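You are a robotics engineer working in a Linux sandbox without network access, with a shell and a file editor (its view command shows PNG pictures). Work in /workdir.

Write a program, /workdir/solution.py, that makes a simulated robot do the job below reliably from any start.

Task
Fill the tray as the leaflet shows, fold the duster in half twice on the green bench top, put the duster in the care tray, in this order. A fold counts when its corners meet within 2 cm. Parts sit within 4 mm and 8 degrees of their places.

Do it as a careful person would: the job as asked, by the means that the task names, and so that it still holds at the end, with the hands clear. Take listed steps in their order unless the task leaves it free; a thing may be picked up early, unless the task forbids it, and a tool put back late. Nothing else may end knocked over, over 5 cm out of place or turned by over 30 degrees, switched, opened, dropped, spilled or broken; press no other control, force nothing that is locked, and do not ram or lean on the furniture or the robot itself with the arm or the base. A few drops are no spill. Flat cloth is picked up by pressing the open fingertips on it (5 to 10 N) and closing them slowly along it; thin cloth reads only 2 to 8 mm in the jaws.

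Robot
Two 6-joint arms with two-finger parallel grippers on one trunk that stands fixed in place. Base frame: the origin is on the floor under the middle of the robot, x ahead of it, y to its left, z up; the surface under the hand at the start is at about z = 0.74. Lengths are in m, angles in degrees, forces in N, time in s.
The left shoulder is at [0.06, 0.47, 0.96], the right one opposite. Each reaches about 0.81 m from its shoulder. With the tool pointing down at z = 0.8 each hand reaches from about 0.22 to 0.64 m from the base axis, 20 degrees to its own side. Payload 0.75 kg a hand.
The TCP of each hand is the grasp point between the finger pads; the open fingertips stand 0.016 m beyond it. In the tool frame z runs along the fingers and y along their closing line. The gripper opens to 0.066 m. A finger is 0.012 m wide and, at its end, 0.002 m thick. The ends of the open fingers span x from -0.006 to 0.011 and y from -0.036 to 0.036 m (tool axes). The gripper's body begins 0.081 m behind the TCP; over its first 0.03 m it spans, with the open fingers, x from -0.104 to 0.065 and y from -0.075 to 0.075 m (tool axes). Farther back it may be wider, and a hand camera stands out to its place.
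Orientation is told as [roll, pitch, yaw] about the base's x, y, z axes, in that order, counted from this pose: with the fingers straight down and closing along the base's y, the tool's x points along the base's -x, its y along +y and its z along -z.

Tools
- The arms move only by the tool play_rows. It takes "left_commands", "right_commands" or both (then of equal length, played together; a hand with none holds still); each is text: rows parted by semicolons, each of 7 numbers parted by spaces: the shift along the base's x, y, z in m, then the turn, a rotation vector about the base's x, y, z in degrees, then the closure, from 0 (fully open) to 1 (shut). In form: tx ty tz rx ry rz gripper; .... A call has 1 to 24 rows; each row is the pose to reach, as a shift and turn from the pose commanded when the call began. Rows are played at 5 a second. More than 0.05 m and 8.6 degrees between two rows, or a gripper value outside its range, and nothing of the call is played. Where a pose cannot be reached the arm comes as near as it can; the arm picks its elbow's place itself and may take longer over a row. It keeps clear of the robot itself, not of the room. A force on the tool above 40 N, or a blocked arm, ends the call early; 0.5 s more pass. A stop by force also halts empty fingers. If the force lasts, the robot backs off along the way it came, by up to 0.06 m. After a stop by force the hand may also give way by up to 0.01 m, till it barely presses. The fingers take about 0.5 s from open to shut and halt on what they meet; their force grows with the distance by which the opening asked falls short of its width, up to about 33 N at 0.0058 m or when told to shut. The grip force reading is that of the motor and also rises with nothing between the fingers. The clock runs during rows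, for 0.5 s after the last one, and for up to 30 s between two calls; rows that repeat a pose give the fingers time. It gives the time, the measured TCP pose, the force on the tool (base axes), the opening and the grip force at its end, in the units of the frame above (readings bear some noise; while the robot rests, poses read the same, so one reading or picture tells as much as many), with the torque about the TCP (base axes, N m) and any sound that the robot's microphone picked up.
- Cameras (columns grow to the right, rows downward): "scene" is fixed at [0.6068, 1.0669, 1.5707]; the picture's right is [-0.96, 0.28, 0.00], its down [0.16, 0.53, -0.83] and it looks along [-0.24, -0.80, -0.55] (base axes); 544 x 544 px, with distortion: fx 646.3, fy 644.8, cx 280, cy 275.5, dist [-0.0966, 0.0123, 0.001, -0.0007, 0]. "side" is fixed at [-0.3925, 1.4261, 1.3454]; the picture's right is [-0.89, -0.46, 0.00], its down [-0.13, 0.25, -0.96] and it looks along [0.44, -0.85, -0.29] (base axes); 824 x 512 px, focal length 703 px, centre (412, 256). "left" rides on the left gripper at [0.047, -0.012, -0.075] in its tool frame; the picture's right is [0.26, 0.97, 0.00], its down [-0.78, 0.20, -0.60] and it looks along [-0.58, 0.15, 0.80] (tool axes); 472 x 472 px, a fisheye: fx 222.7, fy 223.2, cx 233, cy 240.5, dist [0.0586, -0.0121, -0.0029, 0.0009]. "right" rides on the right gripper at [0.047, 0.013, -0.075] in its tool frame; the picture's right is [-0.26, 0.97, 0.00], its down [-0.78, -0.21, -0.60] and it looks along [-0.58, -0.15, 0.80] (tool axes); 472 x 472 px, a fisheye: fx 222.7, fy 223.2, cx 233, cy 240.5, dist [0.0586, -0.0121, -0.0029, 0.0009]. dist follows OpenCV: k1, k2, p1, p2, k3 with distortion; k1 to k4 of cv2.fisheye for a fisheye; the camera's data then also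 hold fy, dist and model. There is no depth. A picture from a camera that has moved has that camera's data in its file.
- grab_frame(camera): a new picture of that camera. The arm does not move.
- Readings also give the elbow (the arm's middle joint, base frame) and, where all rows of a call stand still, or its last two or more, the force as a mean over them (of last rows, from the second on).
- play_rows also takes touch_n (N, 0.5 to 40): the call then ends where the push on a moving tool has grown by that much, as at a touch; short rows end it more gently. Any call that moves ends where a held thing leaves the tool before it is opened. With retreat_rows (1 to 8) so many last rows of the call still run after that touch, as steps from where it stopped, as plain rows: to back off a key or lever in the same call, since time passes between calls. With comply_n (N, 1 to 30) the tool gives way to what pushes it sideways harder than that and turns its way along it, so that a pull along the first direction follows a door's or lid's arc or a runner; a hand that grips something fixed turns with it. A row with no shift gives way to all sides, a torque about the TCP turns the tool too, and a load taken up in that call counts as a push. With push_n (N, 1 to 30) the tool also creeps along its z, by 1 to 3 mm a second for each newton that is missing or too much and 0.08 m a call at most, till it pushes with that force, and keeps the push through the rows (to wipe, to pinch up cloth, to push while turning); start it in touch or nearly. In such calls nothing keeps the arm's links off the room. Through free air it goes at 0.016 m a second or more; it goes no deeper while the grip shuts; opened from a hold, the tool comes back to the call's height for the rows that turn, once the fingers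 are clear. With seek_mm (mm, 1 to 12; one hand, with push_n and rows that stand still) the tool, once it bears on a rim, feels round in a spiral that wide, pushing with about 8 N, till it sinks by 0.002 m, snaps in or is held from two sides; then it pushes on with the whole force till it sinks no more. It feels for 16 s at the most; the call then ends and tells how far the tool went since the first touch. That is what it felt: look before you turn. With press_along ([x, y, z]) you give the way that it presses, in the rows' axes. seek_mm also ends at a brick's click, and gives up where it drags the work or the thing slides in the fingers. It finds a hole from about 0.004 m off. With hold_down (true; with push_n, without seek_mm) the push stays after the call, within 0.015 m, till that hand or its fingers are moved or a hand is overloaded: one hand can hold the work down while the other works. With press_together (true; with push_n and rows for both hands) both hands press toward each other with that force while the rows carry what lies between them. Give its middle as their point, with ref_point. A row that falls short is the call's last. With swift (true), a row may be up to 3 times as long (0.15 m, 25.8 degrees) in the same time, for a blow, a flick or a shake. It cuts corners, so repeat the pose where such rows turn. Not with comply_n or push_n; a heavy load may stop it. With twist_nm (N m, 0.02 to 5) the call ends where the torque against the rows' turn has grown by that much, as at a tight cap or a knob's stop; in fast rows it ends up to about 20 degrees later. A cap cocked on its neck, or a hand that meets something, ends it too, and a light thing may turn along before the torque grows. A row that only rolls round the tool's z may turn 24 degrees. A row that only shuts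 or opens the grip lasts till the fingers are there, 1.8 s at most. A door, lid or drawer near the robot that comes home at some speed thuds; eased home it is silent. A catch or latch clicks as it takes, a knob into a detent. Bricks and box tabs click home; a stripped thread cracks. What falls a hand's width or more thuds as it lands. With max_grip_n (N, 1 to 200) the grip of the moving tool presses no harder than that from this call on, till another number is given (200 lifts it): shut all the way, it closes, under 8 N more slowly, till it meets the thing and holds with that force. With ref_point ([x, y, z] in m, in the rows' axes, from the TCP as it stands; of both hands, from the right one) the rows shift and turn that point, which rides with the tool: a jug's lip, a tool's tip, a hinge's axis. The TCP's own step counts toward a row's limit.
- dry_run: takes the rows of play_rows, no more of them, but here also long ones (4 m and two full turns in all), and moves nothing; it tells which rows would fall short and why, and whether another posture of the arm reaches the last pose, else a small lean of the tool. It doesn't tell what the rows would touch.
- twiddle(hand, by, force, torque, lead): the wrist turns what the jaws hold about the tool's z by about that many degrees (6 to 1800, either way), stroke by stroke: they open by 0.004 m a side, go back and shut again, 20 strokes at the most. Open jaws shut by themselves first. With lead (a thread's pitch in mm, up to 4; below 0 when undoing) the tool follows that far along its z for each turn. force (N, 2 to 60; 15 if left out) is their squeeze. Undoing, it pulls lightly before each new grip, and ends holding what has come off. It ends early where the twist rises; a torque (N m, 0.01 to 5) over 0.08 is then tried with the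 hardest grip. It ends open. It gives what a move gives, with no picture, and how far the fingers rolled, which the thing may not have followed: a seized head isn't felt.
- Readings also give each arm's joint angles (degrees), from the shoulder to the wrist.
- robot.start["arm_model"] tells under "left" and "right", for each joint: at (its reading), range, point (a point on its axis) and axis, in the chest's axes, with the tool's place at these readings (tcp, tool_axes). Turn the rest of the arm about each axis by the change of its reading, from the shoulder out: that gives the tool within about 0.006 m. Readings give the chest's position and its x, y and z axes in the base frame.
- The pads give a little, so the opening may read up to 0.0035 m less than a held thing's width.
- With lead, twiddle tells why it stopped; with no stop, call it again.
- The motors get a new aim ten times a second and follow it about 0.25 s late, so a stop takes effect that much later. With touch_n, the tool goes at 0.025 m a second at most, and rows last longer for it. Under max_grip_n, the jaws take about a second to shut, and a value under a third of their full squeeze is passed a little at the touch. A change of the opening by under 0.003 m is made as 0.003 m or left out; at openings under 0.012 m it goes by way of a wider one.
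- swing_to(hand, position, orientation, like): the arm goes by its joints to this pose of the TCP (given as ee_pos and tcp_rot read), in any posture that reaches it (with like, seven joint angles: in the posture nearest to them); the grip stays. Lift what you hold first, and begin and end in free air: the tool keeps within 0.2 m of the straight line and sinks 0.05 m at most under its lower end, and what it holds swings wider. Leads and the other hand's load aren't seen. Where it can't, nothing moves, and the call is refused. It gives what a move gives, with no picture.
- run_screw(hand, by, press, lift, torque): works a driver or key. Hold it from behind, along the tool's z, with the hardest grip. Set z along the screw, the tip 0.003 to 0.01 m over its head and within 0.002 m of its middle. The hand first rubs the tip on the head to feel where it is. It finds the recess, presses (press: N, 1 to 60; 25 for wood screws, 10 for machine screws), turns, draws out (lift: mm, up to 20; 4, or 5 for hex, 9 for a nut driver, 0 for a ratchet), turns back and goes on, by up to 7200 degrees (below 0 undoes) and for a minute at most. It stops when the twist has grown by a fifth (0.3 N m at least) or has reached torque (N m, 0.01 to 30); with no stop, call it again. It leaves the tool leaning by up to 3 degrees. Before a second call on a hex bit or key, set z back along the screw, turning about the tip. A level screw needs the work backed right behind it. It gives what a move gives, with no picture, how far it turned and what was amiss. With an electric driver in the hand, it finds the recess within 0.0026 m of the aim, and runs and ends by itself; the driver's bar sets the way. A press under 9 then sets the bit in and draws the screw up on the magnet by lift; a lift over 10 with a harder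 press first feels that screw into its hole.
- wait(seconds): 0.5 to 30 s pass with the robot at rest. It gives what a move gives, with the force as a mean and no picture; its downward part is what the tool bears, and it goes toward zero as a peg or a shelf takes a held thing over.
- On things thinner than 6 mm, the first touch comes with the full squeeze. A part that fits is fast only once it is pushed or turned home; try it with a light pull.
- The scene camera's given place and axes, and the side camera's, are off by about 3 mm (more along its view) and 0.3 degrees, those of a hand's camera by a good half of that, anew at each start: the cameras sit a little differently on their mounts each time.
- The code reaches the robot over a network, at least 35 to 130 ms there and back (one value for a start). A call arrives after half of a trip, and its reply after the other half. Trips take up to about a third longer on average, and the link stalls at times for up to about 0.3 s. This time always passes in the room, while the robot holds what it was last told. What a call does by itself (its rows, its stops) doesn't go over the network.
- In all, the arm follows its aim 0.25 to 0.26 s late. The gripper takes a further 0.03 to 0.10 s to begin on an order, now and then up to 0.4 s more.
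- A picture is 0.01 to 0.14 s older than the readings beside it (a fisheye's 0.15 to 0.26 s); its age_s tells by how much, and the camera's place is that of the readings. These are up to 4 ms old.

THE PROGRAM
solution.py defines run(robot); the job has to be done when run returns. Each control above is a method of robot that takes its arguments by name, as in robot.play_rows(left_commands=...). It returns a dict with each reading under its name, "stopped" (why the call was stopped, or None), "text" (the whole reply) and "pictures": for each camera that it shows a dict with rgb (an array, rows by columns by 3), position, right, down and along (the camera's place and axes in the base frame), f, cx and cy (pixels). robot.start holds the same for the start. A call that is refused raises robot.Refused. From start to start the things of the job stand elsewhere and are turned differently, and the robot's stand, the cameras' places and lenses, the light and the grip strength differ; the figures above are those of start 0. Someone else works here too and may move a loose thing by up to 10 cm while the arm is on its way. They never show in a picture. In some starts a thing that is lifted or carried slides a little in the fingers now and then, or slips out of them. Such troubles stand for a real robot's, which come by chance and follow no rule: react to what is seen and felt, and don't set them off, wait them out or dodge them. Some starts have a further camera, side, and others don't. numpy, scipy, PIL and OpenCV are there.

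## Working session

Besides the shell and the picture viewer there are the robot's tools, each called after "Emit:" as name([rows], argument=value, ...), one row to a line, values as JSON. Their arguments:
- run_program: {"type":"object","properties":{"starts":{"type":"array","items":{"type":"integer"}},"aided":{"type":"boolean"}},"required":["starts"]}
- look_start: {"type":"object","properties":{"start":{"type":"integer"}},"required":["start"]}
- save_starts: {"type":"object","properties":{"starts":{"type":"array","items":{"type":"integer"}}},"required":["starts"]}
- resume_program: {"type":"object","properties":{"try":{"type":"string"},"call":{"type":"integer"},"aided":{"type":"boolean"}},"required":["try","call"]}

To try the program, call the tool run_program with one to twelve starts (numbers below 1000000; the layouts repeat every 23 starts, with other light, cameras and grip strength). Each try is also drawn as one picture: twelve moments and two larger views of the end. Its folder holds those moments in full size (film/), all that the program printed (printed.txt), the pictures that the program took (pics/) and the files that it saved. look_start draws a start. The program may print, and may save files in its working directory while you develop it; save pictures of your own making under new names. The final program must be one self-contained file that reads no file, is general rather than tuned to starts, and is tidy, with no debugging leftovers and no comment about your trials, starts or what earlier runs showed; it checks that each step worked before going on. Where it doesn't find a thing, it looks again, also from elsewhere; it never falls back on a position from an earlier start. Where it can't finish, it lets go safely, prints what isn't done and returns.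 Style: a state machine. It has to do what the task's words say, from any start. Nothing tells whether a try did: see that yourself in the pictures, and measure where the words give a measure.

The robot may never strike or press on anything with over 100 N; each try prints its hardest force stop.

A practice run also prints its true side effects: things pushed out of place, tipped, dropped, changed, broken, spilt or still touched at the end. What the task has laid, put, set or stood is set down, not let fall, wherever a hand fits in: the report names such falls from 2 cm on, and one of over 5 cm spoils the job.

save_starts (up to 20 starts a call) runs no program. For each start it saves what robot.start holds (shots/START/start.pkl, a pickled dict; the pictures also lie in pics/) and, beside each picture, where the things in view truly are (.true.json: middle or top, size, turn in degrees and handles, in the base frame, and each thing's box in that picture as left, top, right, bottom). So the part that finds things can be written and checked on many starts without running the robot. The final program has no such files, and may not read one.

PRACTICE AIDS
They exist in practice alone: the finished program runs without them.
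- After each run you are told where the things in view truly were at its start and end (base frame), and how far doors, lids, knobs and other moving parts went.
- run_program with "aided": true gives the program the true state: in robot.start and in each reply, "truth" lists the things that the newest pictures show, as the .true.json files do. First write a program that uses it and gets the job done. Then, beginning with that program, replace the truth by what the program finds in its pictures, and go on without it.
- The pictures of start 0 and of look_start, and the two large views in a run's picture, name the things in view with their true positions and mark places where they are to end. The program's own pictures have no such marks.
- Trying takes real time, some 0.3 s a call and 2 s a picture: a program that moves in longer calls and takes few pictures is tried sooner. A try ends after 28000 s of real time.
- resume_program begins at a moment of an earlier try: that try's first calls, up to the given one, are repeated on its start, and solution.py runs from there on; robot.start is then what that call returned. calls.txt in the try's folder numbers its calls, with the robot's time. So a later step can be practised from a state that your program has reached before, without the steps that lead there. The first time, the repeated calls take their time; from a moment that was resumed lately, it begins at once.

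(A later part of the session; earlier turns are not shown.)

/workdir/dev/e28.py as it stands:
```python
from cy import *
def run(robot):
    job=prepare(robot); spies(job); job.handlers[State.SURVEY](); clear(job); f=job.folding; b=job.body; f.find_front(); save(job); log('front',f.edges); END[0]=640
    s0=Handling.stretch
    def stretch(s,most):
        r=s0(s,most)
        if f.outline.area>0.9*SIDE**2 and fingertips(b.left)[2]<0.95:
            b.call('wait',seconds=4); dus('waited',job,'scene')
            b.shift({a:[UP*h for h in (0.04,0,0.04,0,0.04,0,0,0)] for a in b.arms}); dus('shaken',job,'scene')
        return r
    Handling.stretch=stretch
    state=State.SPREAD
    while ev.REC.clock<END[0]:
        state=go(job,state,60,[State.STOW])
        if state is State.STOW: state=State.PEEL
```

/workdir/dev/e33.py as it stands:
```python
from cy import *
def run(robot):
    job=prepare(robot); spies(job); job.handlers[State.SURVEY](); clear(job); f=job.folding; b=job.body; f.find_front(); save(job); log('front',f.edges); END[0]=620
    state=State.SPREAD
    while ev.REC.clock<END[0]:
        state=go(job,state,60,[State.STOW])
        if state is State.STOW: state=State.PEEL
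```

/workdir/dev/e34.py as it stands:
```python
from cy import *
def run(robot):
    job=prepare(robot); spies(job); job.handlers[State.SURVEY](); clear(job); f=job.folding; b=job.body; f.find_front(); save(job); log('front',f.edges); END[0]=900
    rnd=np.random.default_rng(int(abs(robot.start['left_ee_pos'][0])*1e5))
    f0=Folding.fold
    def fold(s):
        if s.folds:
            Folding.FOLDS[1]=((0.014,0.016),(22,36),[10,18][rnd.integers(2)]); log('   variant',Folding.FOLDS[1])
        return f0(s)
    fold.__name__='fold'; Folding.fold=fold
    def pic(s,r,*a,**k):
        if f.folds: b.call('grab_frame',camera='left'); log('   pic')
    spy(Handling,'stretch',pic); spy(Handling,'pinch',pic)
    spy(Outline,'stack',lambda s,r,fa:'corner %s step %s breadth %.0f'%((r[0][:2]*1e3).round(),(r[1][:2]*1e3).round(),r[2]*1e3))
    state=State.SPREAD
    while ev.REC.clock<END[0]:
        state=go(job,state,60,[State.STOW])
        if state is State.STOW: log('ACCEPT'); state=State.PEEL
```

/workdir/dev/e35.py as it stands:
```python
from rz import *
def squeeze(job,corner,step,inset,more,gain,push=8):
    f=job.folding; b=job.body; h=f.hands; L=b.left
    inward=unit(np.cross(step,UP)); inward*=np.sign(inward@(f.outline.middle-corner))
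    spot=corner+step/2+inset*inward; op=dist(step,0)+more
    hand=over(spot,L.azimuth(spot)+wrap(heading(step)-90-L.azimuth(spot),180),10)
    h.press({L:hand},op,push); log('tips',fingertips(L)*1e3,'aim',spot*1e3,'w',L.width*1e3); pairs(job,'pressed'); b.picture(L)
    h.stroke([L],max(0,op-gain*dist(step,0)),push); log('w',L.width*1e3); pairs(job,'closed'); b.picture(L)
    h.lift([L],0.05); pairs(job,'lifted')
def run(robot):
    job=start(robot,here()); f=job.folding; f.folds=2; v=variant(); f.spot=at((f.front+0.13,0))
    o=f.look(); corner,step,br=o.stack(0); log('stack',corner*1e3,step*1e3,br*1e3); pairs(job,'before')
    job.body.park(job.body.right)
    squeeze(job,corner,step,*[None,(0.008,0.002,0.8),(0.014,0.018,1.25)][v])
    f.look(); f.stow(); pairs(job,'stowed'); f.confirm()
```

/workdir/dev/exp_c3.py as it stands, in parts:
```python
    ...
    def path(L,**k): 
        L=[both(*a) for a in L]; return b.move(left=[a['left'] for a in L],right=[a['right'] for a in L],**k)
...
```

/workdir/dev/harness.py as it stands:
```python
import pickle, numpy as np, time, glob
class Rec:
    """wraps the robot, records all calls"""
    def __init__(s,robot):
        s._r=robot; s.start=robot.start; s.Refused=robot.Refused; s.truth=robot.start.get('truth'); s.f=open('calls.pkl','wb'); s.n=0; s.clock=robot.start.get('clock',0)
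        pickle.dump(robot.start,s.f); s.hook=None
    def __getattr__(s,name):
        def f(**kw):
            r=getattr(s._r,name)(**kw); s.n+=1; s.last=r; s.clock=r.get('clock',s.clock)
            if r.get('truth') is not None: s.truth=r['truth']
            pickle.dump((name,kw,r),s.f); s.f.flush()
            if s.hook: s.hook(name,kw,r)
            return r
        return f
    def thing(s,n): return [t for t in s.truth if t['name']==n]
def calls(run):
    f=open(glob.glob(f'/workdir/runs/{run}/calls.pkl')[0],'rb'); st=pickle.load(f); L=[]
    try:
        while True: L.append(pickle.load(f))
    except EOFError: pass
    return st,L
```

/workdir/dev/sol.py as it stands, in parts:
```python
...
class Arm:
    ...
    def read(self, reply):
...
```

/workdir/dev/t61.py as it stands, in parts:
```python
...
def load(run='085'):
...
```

```bash
cd /workdir/dev; cat > t73.py <<'E'
"""stows: corner offsets before and after, in the frame of the diagonal (u toward the grip)"""
import glob,re,numpy as np,os
np.set_printoptions(precision=0,suppress=True,linewidth=200)
for d in sorted(glob.glob('/workdir/runs/094_start*')+glob.glob('/workdir/runs/085_start*')):
    if not os.path.exists(d+'/log.txt'): continue
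    L=open(d+'/log.txt').read().split('\n')
    for i,l in enumerate(L):
        if l.endswith(' STOW'):
            seg=L[i:i+16]; P=[x for x in seg if 'TRUE pinched' in x]; E=[x for x in seg if 'TRUE end' in x]; G=[x for x in seg if ' pinch ' in x]
            if not(P and E): continue
            f=lambda s:np.array(re.findall(r'\((-?\d+) (-?\d+) (\d+)\)',s),float)
            a,b=f(P[0]),f(E[0]); g=np.array(re.findall(r'[-\d]+(?=\.)',G[0].split('[')[1])[:2],float)
            import pickle; T=pickle.load(open(d+'/tray.pkl','rb')); g2=(T@[0.007,-0.063,0,1])[:2]*1e3
            def loc(c,g):
                u=g-c[:,:2].mean(0); n=np.linalg.norm(u); u/=n; v=np.array([-u[1],u[0]]); return np.c_[(c[:,:2]-g)@u,(c[:,:2]-c[:,:2].mean(0))@v,c[:,2]-740],np.degrees(np.arctan2(u[1],u[0]))
            (A,ha),(B,hb)=loc(a,g),loc(b,g2); o=np.argsort(A[:,2])
            print(d[14:],'dir %.0f>%.0f'%(ha,hb-np.degrees(np.arctan2(T[1,0],T[0,0]))),'pre',*A[o],' change',*(B-A)[o], 'local',((b[:,:2].mean(0)-T[:2,3]*1e3)@T[:2,:2]))
E
python t73.py; timeout 120 python t65.py 094
```

```text
085_start37 dir -47>-65 pre [-167.   10.    1.] [-171.    3.    1.] [-164.  -28.    2.] [-169.   14.    3.]  change [-8.  1.  5.] [-12.   3.   4.] [-6. -1.  4.] [-7. -3.  5.] local [-67.  97.]
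085_start38 dir -44>-68 pre [-141.  -19.    1.] [-142.   -4.    3.] [-133.   17.    6.] [-138.    6.   21.]  change [-9. -3.  8.] [-11.  -0.   7.] [-14.   6.   5.] [-1. -4. 13.] local [-49.  73.]
085_start40 dir -42>-55 pre [-158.    3.    1.] [-160.  -24.    1.] [-158.   19.    1.] [-163.    3.    6.]  change [-15.   4.   4.] [-13.   3.   4.] [-7. -4.  5.] [-4. -3.  6.] local [-90.  76.]
085_start42 dir -41>-63 pre [-146.   43.    1.] [-139.  -56.    1.] [-133.  -24.    1.] [-135.   37.    3.]  change [-17.   3.   7.] [-13.   7.   4.] [-6. -1.  6.] [-11.  -9.   6.] local [-60.  71.]
085_start44 dir -49>-65 pre [-150.   22.    1.] [-155.   -3.    1.] [-148.  -16.    5.] [-153.   -3.    6.]  change [-16.   4.   5.] [-9.  2.  4.] [-11.   3.   2.] [-11.  -9.   1.] local [-62.  85.]
085_start46 dir -47>-72 pre [-147.  -28.    1.] [-155.   13.    1.] [-149.   23.    4.] [-151.   -8.    5.]  change [-7. -1.  4.] [-9.  5.  6.] [-6.  2.  5.] [-5. -6.  8.] local [-41.  87.]
085_start47 dir -41>-58 pre [-154.   30.    1.] [-154.  -16.    4.] [-156.  -14.   10.] [-169.   -0.   11.]  change [-9.  5.  6.] [-7. -2.  5.] [-6. -1.  4.] [-6. -2.  4.] local [-80.  77.]
094_start103 dir -48>-67 pre [-159.    0.    1.] [-155.   -5.    8.] [-160.    4.   10.] [-155.    1.   15.]  change [-9.  6.  4.] [-7.  5.  7.] [-6. -1.  8.] [ -3. -10.   0.] local [-56.  88.]
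094_start104 dir -46>-65 pre [-146.    3.    1.] [-151.    1.    3.] [-146.   -4.    9.] [-143.    0.   10.]  change [-13.   5.   4.] [-11.   1.   7.] [-8. -5.  0.] [-8. -2.  4.] local [-59.  79.]
094_start105 dir -36>-72 pre [-137.   -4.    1.] [-142.   -4.    1.] [-124.    6.    5.] [-146.    3.   11.]  change [-4.  3.  4.] [-0.  1.  4.] [-3. -3.  4.] [-1. -2.  4.] local [-35.  70.]
094_start106 dir -44>-62 pre [-158.    1.    1.] [-155.    0.    2.] [-158.    1.    3.] [-156.   -2.    4.]  change [-1.  2.  4.] [-2.  1.  4.] [-2. -1.  3.] [-4. -2.  4.] local [-67.  77.]
094_start106 dir -33>-63 pre [-147.   10.    1.] [-137.   -1.    1.] [-140.   -1.    2.] [-136.   -8.    4.]  change [-4. -7.  7.] [-12.   7.   4.] [-10.   5.   4.] [-8. -5.  3.] local [-62.  69.]
094_start108 dir -52>-80 pre [-153.    4.    1.] [-157.    1.    3.] [-155.   -7.    3.] [-157.    2.   12.]  change [-13.   4.   4.] [-12.   2.  10.] [-12.  -3.   7.] [-11.  -2.   7.] local [-22. 102.]
094_start111 dir -39>-47 pre [-156.   -1.    1.] [-155.   -3.    1.] [-139.   -0.    9.] [-154.    4.   12.]  change [-5.  4.  4.] [-4. -0.  4.] [-1. -3.  2.] [-3. -1. -2.] local [-98.  50.]
094_start103 958 x -108 82 y -90 92 misfit 16 gape 15 area 0.27 UNPACK GAPS 10:22 20:14 21:15 30:14 31:10 32:6
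094_start104 1210 x -107 83 y -93 91 misfit 14 gape 15 area 0.27 UNPACK GAPS 10:9 20:12 21:12 30:17 31:16 32:9
094_start104 1228 x -106 80 y -87 87 misfit 7 gape 34 area 0.26 UNPACK GAPS 10:25 20:29 21:11 30:34 31:13 32:9
094_start105 902 x -107 103 y -99 77 misfit 17 gape 12 area 0.26 UNPACK GAPS 10:3 20:12 21:12 30:14 31:17 32:21
094_start106 526 x -106 81 y -93 76 misfit 18 gape 18 area 0.27 UNPACK GAPS 10:2 20:3 21:3 30:7 31:6 32:4
094_start106 1147 x -110 80 y -92 70 misfit 31 gape 13 area 0.27 UNPACK GAPS 10:2 20:18 21:18 30:3 31:5 32:20
094_start108 919 x -104 98 y -90 103 misfit 26 gape 22 area 0.25 UNPACK GAPS 10:10 20:7 21:16 30:14 31:19 32:14
094_start108 938 x -99 106 y -94 91 misfit 21 gape 21 area 0.24 UNPACK GAPS 10:9 20:6 21:15 30:13 31:19 32:14
094_start111 812 x -110 45 y -101 55 misfit 13 gape 14 area 0.26 INSPECT GAPS 10:6 20:8 21:6 30:18 31:23 32:21
```

View /workdir/dev/a.png

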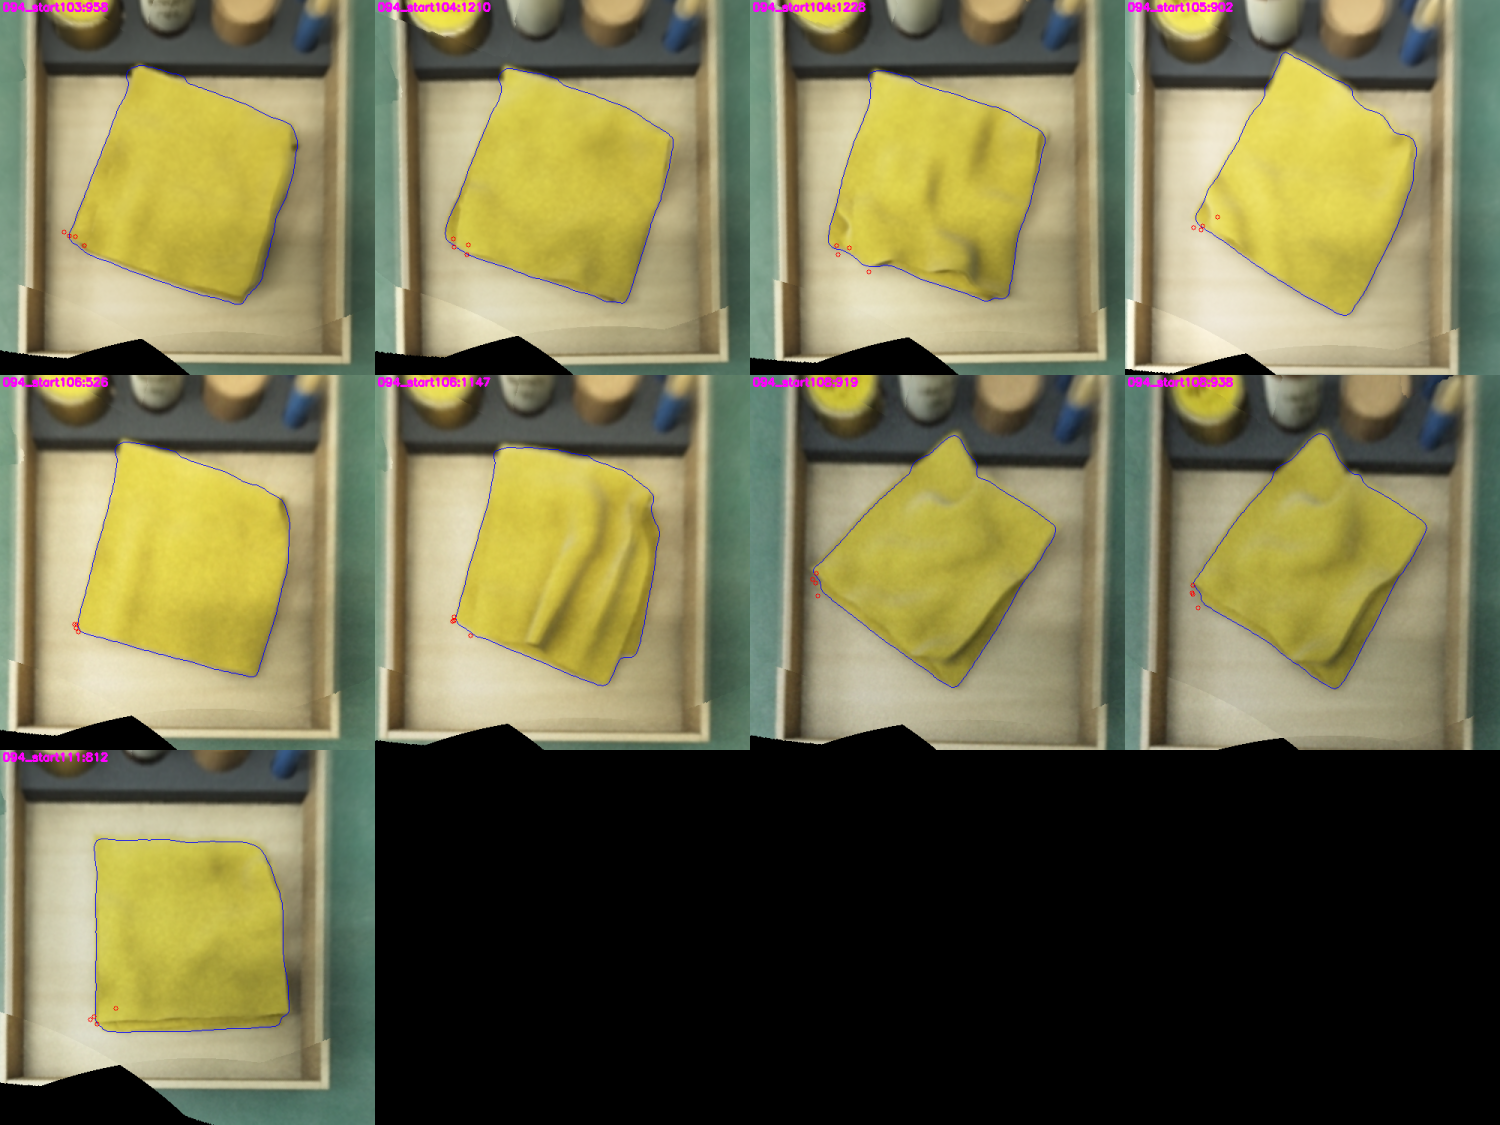

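```bash
cd /workdir/dev; grep -ln "stow\|STOW" e*.py p*.py | tr '\n' ' '; echo; for f in $(grep -ln "def stow\|def put\|def carry_in" e*.py); do echo "== $f"; head -1 $f; grep -n -A22 "def stow" $f | cut -c1-220; done | head -120; grep -l "STOW" ../runs/*/log.txt | sed 's/.*runs.//;s/_.*//' | uniq -c
```

```text
e18.py e21.py e27.py e28.py e33.py e34.py e35.py e37.py p80.py p85.py p86.py 
== exp_p1.py
from sol import *
      1 048
      2 049
      1 057
      1 067
      7 068
      7 079
      5 080
      7 085
      6 094
```

```bash
cd /workdir/dev; for f in e18.py e21.py e27.py e28.py e33.py e34.py e35.py; do echo "== $f: $(head -1 $f)"; grep -n -i "stow" $f | cut -c1-200 | head -6; done; grep -n -i -B2 -A16 "def stow\|stow(" p80.py | cut -c1-200 | head -70
```

```text
== e18.py: from e17 import *
21:        H.release([R],0.03); G(x,'stowed'); square(x,(0.39,-0.37))
28:        H.release([R],0.03); G(x,'stowed'); square(x,(0.39,-0.37))
== e21.py: from cy import *
31:    job=start(robot,'049_start2'); f=job.folding; f.folds=1; f.look(); second(job); f.stow(); f.confirm()
== e27.py: from e24 import *
38:    [lambda:refold(job),lambda:refold(job,0.04,0.009,0.018,False,still=0)][variant()](); f.stow(); f.confirm()
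== e28.py: from cy import *
14:        state=go(job,state,60,[State.STOW])
15:        if state is State.STOW: state=State.PEEL
== e33.py: from cy import *
6:        state=go(job,state,60,[State.STOW])
7:        if state is State.STOW: state=State.PEEL
== e34.py: from cy import *
17:        state=go(job,state,60,[State.STOW])
18:        if state is State.STOW: log('ACCEPT'); state=State.PEEL
== e35.py: from rz import *
15:    f.look(); f.stow(); pairs(job,'stowed'); f.confirm()
154-        self.take({self.left: hand}, 0.036, 7)
155-''')
156:between('s5_cloth','    def review(','    def stow(','''    def review(self):
157-        """Looks whether the last fold is good, and what comes next."""
158-        outline, self.reviews = self.look(), self.reviews + 1
159-        misfit = outline.misfit(SIDE / self.folds, SIDE / 2)
160-        if misfit > 0.06:
161-            return State.SPREAD
162-        if self.reviews > 5 or (self.folds == 1 and misfit > (0.0135 if self.reviews == 1 else 0.022)):
163-            return State.PEEL
164-        if self.folds == 2:
165-            corner, step, breadth = outline.stack(self.facing)
166-            self.plan = corner, step
167-            return State.PEEL if breadth > 0.16 or dist(step, 0) > 0.04 else State.TIDY if dist(step, 0) > 0.009 else State.STOW
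168-        start, end = outline.side(self.facing)
169-        self.facing = heading(end - start) - 90
170-        self.plan = np.clip(wrap(-90 - self.facing), -105, 105)
171-        return State.SLIDE if abs(self.plan) > 18 or dist(outline.middle, self.place) > 0.06 else State.FOLD
172-
```

```bash
cd /workdir; for d in runs/0{48,49,57,67,68,79,80}_start*; do [ -f $d/log.txt ] || continue; awk -v d=$d '/ look area/{l=$0; sub(/.*GAPS/,"",l)} / STOW$/{s=1; printf "%s %s pre %s", d,$1,l} s&&/ pinch /{p=$0; sub(/.*GAPS/,"",p); w=$5; printf " | pinch(%s) ", w} s&&/ confirm /{p=$0; sub(/.*GAPS/,"",p); printf " | end %s\n", p; s=0} s&&/SETBACK/{print " SB"; s=0} END{if(s)print ""}' $d/log.txt; done | cut -c1-200
```

```text
runs/048_start12 81 pre  10:16 20:25 21:28 30:21 31:25 32:7 | pinch(2.4)  | end  10:20 20:22 21:25 30:18 31:27 32:8
runs/049_start7 309 pre  10:2 20:22 21:22 30:16 31:17 32:28 | pinch(2.7)  | end  10:3 20:20 21:19 30:14 31:15 32:31
runs/049_start8 239 pre  10:47 20:15 21:36 30:2 31:47 32:16 | pinch(2.5)  | end  10:45 20:15 21:34 30:2 31:44 32:15
runs/057_start2 40 pre  10:6 20:6 21:2 30:27 31:28 32:30 | pinch(3.0)  | end  10:21 20:20 21:2 30:22 31:43 32:41
```

```bash
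cd /workdir/dev; cat e18.py | cut -c1-260; sed -n 1,200p e17.py | cut -c1-200 | head -30; grep -h -i "stowed\|variant\|before" ../runs/04[0-7]_*/log.txt 2>/dev/null | cut -c1-150 | head -40; cat e34.py
```

```text
from e17 import *
def square(x,p):
    x.b.park(x.L); x.b.go({x.R:[raised(x.R.pose,0.1),(x.f.view(x.R,at(p),0.3,20),FULL_OPEN)]},rest=2); o=Outline([x.b.picture(x.R)]); q,st=o.quad(); log('quad',q[:,:2].ravel()*1e3,st*1e3,len(o.unseen)); return o,q
def G(x,t): c=x.tr(t); log('GAPS',t,gaps(c))
def run(robot):
    x=X(robot,'014_start12'); b,f,L,R=x.b,x.f,x.L,x.R; H=Handling(b); v=variant()
    o,q=square(x,(0.37,0))
    pick=lambda d:q[np.argmax(q@along(d))]
    M,C,O,B=pick(-45),pick(45),pick(135),pick(-135)
    if v==0:
        b.park(R); u=unit(C-O); n=unit(M-C)
        for ins in (0.018,0.07):
            H.press({L:over(C-u*0.018+n*ins,heading(n),20)},0.012); G(x,'pressed'); H.stroke([L],0.066,10,{L:-u*0.027}); H.lift([L],0.04); G(x,'ironed')
        H.press({L:over(O+u*0.045+n*0.018,heading(n),20)},0.012); H.stroke([L],0.066,10); H.lift([L],0.04); G(x,'ironed corner')
        square(x,(0.37,0))
    if v==1:
        d=unit(M-O); h=over(M-d*0.028,heading(d)+90,15); H.pinch({R:h},0.05); G(x,'pinched'); log(R.width); b.picture(R)
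        P=[(0.41,-0.09,0.06,45),(0.35,-0.17,0.075,35),(0.35,-0.23,0.075,35),(0.385,-0.3,0.06,35)]
        b.go({R:[over(at(p[:2],p[2]),p[3],15) for p in P]},step=0.018,rest=1); G(x,'over')
        b.go({R:[over(at(p[:2],p[2]),p[3],15) for p in [(0.42,-0.37,0.04,35),(0.445,-0.42,0.02,35),(0.455,-0.435,0.008,35)]]},step=0.018,rest=1); G(x,'in')
        H.release([R],0.03); G(x,'stowed'); square(x,(0.39,-0.37))
    if v==2:
        H.slide(R,o.middle,at((0.39,-0.08)),-90-heading(C-O)); G(x,'turned'); o,q=square(x,(0.39,-0.08)); pick=lambda d:q[np.argmax(q@along(d))]
        m,n=edge_middle(o,pick(-135),pick(-45)); H.pinch({R:over(m+n*0.016,heading(n)-90,15)},0.05); G(x,'pinched'); log(R.width); b.picture(R)
        P=[(0.39,-0.17,0.04),(0.39,-0.21,0.06),(0.39,-0.3,0.06)]
        b.go({R:[over(at(p[:2],p[2]),0,15) for p in P]},step=0.018,rest=1); G(x,'over')
        b.go({R:[over(at(p[:2],p[2]),0,15) for p in [(0.39,-0.37,0.04),(0.39,-0.42,0.02),(0.39,-0.44,0.008)]]},step=0.018,rest=1); G(x,'in')
        H.release([R],0.03); G(x,'stowed'); square(x,(0.39,-0.37))
from e16 import *
def wipe(x,H,pitch,full,E,y,hang=0.128,end=35):
    b,L,R=x.b,x.L,x.R; span=dist(x.tip(L),x.tip(R)); log('span',span*1e3,L.width,R.width)
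    def both(C): return {a:[pose(at((E+X_,y+s*span/2),z),turn([0,l,0]))@over([0,0,0],-90*s,pitch) for X_,z,l in C] for a,s in ((L,1),(R,-1))}
    H.lift(b.arms,0.125); span=H.stretch(full)
    log(b.move(both([(0.1,hang+0.03,0),(-0.03,hang+0.03,10)]),step=0.025,rest=3)); span=H.stretch(full); x.tr('out'); log(L.force,R.force,span*1e3,x.tip(L)*1e3,x.tip(R)*1e3)
    log(b.move(both([(-0.03,hang-0.05,15),(0.03,hang-0.055,25),(0.09,0.05,end),(0.15,0.02,end),(0.18,0.008,end),(0.19,0.003,end)]),step=0.018,rest=2)); c=x.tr('laid'); log(gaps(c),x.tip(L)*1e3,x.tip(R
    b.grip({a:0.022 for a in b.arms},rest=2)
    b.shift({a:[np.array(v) for v in ([0.01,0,0.008],[0.022,0,0.016],[0.034,0,0.028],[0.04,0,0.05],[0.04,0,0.08])] for a in b.arms}); c=x.tr('fold'); log('GAPS',gaps(c))
def run(robot):
    x=X(robot,'014_start12'); b,f,L,R=x.b,x.f,x.L,x.R; H=Handling(b)
    o=f.look(at((0.38,0))); q,st=o.quad(); log(q*1e3); b.park(R)
    e=max((q[(i+1)%4]-q[i] for i in range(4)),key=lambda v:dist(v,0))
    H.slide(L,o.middle,at((0.42,0.0)),-90-wrap(heading(e)-90,180)); c=x.tr('turned'); log('GAPS',gaps(c))
    o=f.look(at((0.42,0))); fold(x,H,o,30,0.066,0.012); wipe(x,H,30,0.115,0.228,0)
    b.park(L); x.peek(R,(0.37,0),0.25)
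25 568   TRUE stowed ('(319 -335 745) (331 -332 759) (332 -332 760) (335 -316 746)', 0.26, 0.77)
25 568 GAPS stowed 10:19 20:20 21:1 30:25 31:21 32:21
40 578   TRUE stowed ('(475 -332 745) (481 -354 755) (486 -365 751) (476 -343 745)', 0.26, 0.772)
40 578 GAPS stowed 10:25 20:35 21:13 30:11 31:16 32:25
from cy import *
def run(robot):
    job=prepare(robot); spies(job); job.handlers[State.SURVEY](); clear(job); f=job.folding; b=job.body; f.find_front(); save(job); log('front',f.edges); END[0]=900
    rnd=np.random.default_rng(int(abs(robot.start['left_ee_pos'][0])*1e5))
    f0=Folding.fold
    def fold(s):
        if s.folds:
            Folding.FOLDS[1]=((0.014,0.016),(22,36),[10,18][rnd.integers(2)]); log('   variant',Folding.FOLDS[1])
        return f0(s)
    fold.__name__='fold'; Folding.fold=fold
    def pic(s,r,*a,**k):
        if f.folds: b.call('grab_frame',camera='left'); log('   pic')
    spy(Handling,'stretch',pic); spy(Handling,'pinch',pic)
    spy(Outline,'stack',lambda s,r,fa:'corner %s step %s breadth %.0f'%((r[0][:2]*1e3).round(),(r[1][:2]*1e3).round(),r[2]*1e3))
    state=State.SPREAD
    while ev.REC.clock<END[0]:
        state=go(job,state,60,[State.STOW])
        if state is State.STOW: log('ACCEPT'); state=State.PEEL
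```

```bash
cd /workdir/dev; cat > t74.py <<'E'
"""fold 1: top corner minus bottom corner (x toward the crease, y outward), after the fold and after the slide"""
import glob,re,numpy as np,os
np.set_printoptions(precision=0,suppress=True,linewidth=200)
f=lambda s:np.array(re.findall(r'\((-?\d+) (-?\d+) (\d+)\)',s),float)
A=[];B=[]
for d in sorted(glob.glob('/workdir/runs/094_start*')+glob.glob('/workdir/runs/09[0-3]_start*')+glob.glob('/workdir/runs/08[5-9]_start*')):
    if not os.path.exists(d+'/log.txt'): continue
    L=open(d+'/log.txt').read().split('\n')
    looks=[(i,f(L[i-1]),float(l.split('area ')[1].split()[0])) for i,l in enumerate(L) if ' look area' in l and 'TRUE look' in L[i-1]]
    for (i,a,ar),(j,b,br),nxt in zip(looks,looks[1:],looks[2:]+[None]):
        if ar>0.9 and 0.42<br<0.6 and any(l.endswith(' FOLD') for l in L[i:j]) and len(a)==4:
            left=np.argsort(-a[:,1]); out=[]
            pairs=[sorted(left[:2],key=lambda k:a[k,0]),sorted(left[2:],key=lambda k:a[k,0])]   # near (top), far (bottom)
            def offs(c):
                y=c[pairs[0],:2].mean(0)-c[pairs[1],:2].mean(0); y/=np.linalg.norm(y); x=np.array([y[1],-y[0]])
                return np.array([[(c[t,:2]-c[bo,:2])@x,s*(c[t,:2]-c[bo,:2])@y] for (t,bo),s in zip(pairs,(1,-1))]).ravel()
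            A.append(offs(b)); s=''
            if nxt and 0.42<nxt[2]<0.6 and any(l.endswith(' SLIDE') for l in L[j:nxt[0]]): B.append(offs(nxt[1])-A[-1]); s=offs(nxt[1])
            side=[np.linalg.norm(a[p[0]]-a[p[1]]) for p in pairs]
            print(d[14:],L[j].split()[0],A[-1],s,'sides',np.array(side),'dz',np.array([b[t,2]-b[bo,2] for t,bo in pairs]))
print(np.median(A,0).round(1).tolist(),np.std(A,0).round(1).tolist(),np.median(B,0).round(1).tolist(),np.std(B,0).round(1).tolist())
E
python t74.py
```

```text
085_start37 222 [ 1.  7. -2.  1.] [ 1.  7. -3.  1.] sides [287. 288.] dz [1. 1.]
085_start38 283 [ 9.  0.  2. -0.] [9. 1. 2. 0.] sides [293. 291.] dz [ 3. 15.]
085_start39 281 [ 0.  4. -3.  1.] [ 1.  3. -3.  1.] sides [290. 293.] dz [1. 1.]
085_start40 397 [ 0. -4.  0.  2.] [ 0. -3.  0.  2.] sides [281. 294.] dz [1. 5.]
085_start42 346 [-3.  6.  1. -4.] [-2.  6.  1. -5.] sides [288. 277.] dz [4. 1.]
085_start43 191 [-3.  1. -2.  3.] [-4.  1. -2.  3.] sides [292. 286.] dz [2. 3.]
085_start44 238 [-1. -3.  0.  4.] [-1. -3.  1.  3.] sides [293. 294.] dz [1. 0.]
085_start45 184 [-1. -2.  0.  6.] [-0. -2.  1.  6.] sides [290. 295.] dz [3. 0.]
085_start46 418 [-3.  5.  3. -2.] [-3.  5.  1. -2.] sides [294. 274.] dz [ 2. 10.]
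085_start47 223 [-2. -4.  1.  1.] [-3. -6. -0.  1.] sides [278. 291.] dz [11.  5.]
094_start101 458 [ -3. -11.   8.  11.]  sides [295. 293.] dz [1. 7.]
094_start101 662 [ 2.  8.  2. -3.] [ 2.  9.  1. -3.] sides [291. 291.] dz [0. 1.]
094_start102 396 [ 1.  5.  1. -1.] [ 0.  5.  0. -2.] sides [289. 293.] dz [2. 1.]
094_start102 704 [-2. -5. -1. 15.] [-3. -5. -2. 15.] sides [288. 279.] dz [1. 3.]
094_start102 978 [ 5. -3.  1.  3.] [ 6. -2.  1.  3.] sides [287. 291.] dz [5. 1.]
094_start102 1157 [-5. -7.  0.  2.] [-3. -7. -0.  2.] sides [284. 294.] dz [1. 0.]
094_start102 1383 [ 2. -2.  8. -7.]  sides [290. 279.] dz [ 5. 14.]
094_start103 617 [ 9. -2.  3. -2.] [ 9. -1.  3. -3.] sides [285. 288.] dz [13.  1.]
094_start103 883 [-3.  4.  2.  2.] [-3.  4.  2.  1.] sides [280. 293.] dz [10.  6.]
094_start103 1152 [ 21.  -1.   4. -10.] [ 21.  -2.   4. -10.] sides [289. 289.] dz [7. 5.]
094_start104 436 [ 0. -1. -2.  5.]  sides [294. 293.] dz [1. 2.]
094_start104 1133 [ 7. -7.  1.  5.] [ 7. -7.  2.  8.] sides [280. 280.] dz [10. -1.]
094_start105 444 [ 27.   3.  -2. -17.]  sides [286. 293.] dz [ 0. -2.]
094_start105 586 [-1.  3.  2. -0.] [-2.  4.  1. -1.] sides [286. 295.] dz [5. 1.]
094_start105 830 [ -2.   1.  13. -14.] [ -1.   2.  13. -14.] sides [289. 284.] dz [1. 0.]
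094_start105 1122 [ 2. -6.  1.  0.] [ 3. -5.  1.  0.] sides [288. 289.] dz [5. 5.]
094_start106 454 [ 0.  4.  2. -1.] [ 0.  5.  1. -1.] sides [290. 295.] dz [1. 1.]
094_start106 655 [  3.  -4. -12.  -2.] [  4.  -4. -12.  -2.] sides [284. 286.] dz [ 6. -1.]
094_start106 897 [ 1.  1.  5. -8.] [ 3.  2.  4. -8.] sides [291. 286.] dz [5. 1.]
094_start106 1072 [ 4. -1. -1.  0.] [ 4. -0. -2. -0.] sides [292. 289.] dz [1. 0.]
094_start106 1289 [-1. -6.  2. -2.] [-0. -6.  1. -3.] sides [291. 295.] dz [5. 1.]
094_start107 457 [ 2.  2. -3. -1.] [ 3.  2. -4. -1.] sides [280. 285.] dz [5. 2.]
094_start107 1329 [ 0. -1. 12. -6.] [-0. -1. 12. -6.] sides [278. 274.] dz [15. 19.]
094_start108 648 [ -4. -10.   1.   3.] [ -3. -10.   1.   2.] sides [289. 294.] dz [3. 2.]
094_start108 836 [ 6. -6. -2. -1.] [ 6. -7. -2. -2.] sides [289. 292.] dz [12.  6.]
094_start108 1205 [13. -8.  3. -4.] [14. -8.  3. -6.] sides [289. 282.] dz [13. 14.]
094_start110 432 [-0.  2.  0.  4.] [0. 2. 1. 4.] sides [284. 287.] dz [5. 2.]
094_start110 728 [  4.  -1.  -7. -14.] [  4.  -1.  -6. -14.] sides [291. 285.] dz [ 3. 16.]
094_start110 1389 [-5. -3.  4.  2.] [-4. -4.  2.  0.] sides [274. 282.] dz [0. 5.]
094_start111 493 [ -6. -10.   2.   8.]  sides [285. 291.] dz [1. 1.]
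094_start111 745 [-1.  1. -7. 13.] [-2.  0. -6. 13.] sides [291. 282.] dz [1. 2.]
[0.0, -1.0, 1.0, 0.0] [6.4, 4.8, 4.5, 6.5] [0.1, 0.0, -0.3, -0.2] [0.8, 0.7, 0.7, 0.8]
```

```bash
cd /workdir/dev; sed -n 1,40p ../src/s1_core.py; cat ev.py; cat use.sh
```

```text
from copy import copy
from enum import Enum, auto

import cv2
import numpy as np
from scipy.spatial.transform import Rotation

BENCH_Z = 0.74
FULL_OPEN = 0.066
TIP = 0.016                       # the fingertips stand this far beyond the TCP
UP = np.array([0.0, 0.0, 1.0])
FINGERS_DOWN = np.diag([-1.0, 1.0, -1.0])


class Setback(Exception):
    """A step did not work; the state machine decides what comes next."""


# ---------------------------------------------------------------- geometry

def unit(v):
    v = np.asarray(v, float)
    return v / (np.linalg.norm(v, axis=-1, keepdims=True) + 1e-12)


def dist(a, b):
    return float(np.linalg.norm(np.subtract(a, b)))


def heading(v):
    return float(np.degrees(np.arctan2(v[1], v[0])))


def along(angle):
    return np.array([np.cos(np.radians(angle)), np.sin(np.radians(angle)), 0.0])


def wrap(angle, period=360):
    return (angle + period / 2) % period - period / 2

"""runs the real program, with a log (log.txt) of states and stops"""
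import sol, traceback
from sol import *
from harness import *
np.set_printoptions(precision=1,suppress=True,linewidth=200)
K=np.r_[[1e3]*3,1,1,1]
LOG=None
def log(*a): print('%d %.0f'%(REC.n,REC.clock),*a,file=LOG,flush=True)
def spy(cls,name,say):
    f=getattr(cls,name)
    def g(self,*a,**k):
        r=f(self,*a,**k); t=say(self,r,*a,**k)
        if t: log('  ',name,t)
        return r
    setattr(cls,name,g)
def prepare(robot):
    global LOG,REC
    LOG=open('log.txt','w'); REC=Rec(robot); job=Job(REC)
    def hook(n,k,r):
        if r.get('stopped'): log('     stop',r['stopped'][:110])
        if 'seek_mm' in k: log('     seek',[v for q,v in r.items() if 'went' in q])
    REC.hook=hook
    job.handlers0=dict(job.handlers)
    for s,h in list(job.handlers.items()):
        def g(s=s,h=h):
            log(s.name)
            try: return getattr(h.__self__,h.__name__)() if hasattr(h,'__self__') else h()
            except Setback as e: log('SETBACK',str(e)[:150]); raise
            except Exception as e: log('CRASH',traceback.format_exc()); raise
        g.__self__=h.__self__; job.handlers[s]=g
    spy(Body,'come_down',lambda s,r,arm,T,**k:str(offset(T,arm.pose)*K))
    spy(Site,'see_load',lambda s,r,p:str(offset(tool([0,0,0]),inverse(s.load.frame))*K))
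    spy(Filling,'choose',lambda s,r:r is State.PICK and '%s %s %s yaw %.0f lean %.0f %s'%(s.part.name,s.arm.side,s.mark.pos[:2]*1000,heading(s.grasp[:3,1])-90,180-tilt(s.grasp),s.direct))
    spy(Filling,'survey',lambda s,r:' '.join('%s%s%.2f'%(m.shape.name[:2],m.pos[:2]*1000,m.quality) for m in s.site.parts+[s.site.tray]))
    def rel(s,r,width):
        return None
    f0=Body.shift
    def shift(self,steps,**o):
        r=f0(self,steps,**o); st=job.site
        if 'touch_n' in o and st.load and st.tray_seen is not None: log('   in pocket',apply(inverse(st.tray_seen@TRAY.seat(st.steps[0])),st.load.pose[:3,3])*1000)
        return r
    Body.shift=shift
    spy(Filling,'is_seated',lambda s,r,*a:str(r))
    return job
def run(robot):
    job=prepare(robot); job.run(); log('END',job.site.filled,time.process_time())
#!/bin/sh
printf "import sys\nsys.path.insert(0,'/workdir/dev')\nfrom $1 import run\n" > /workdir/solution.py
```

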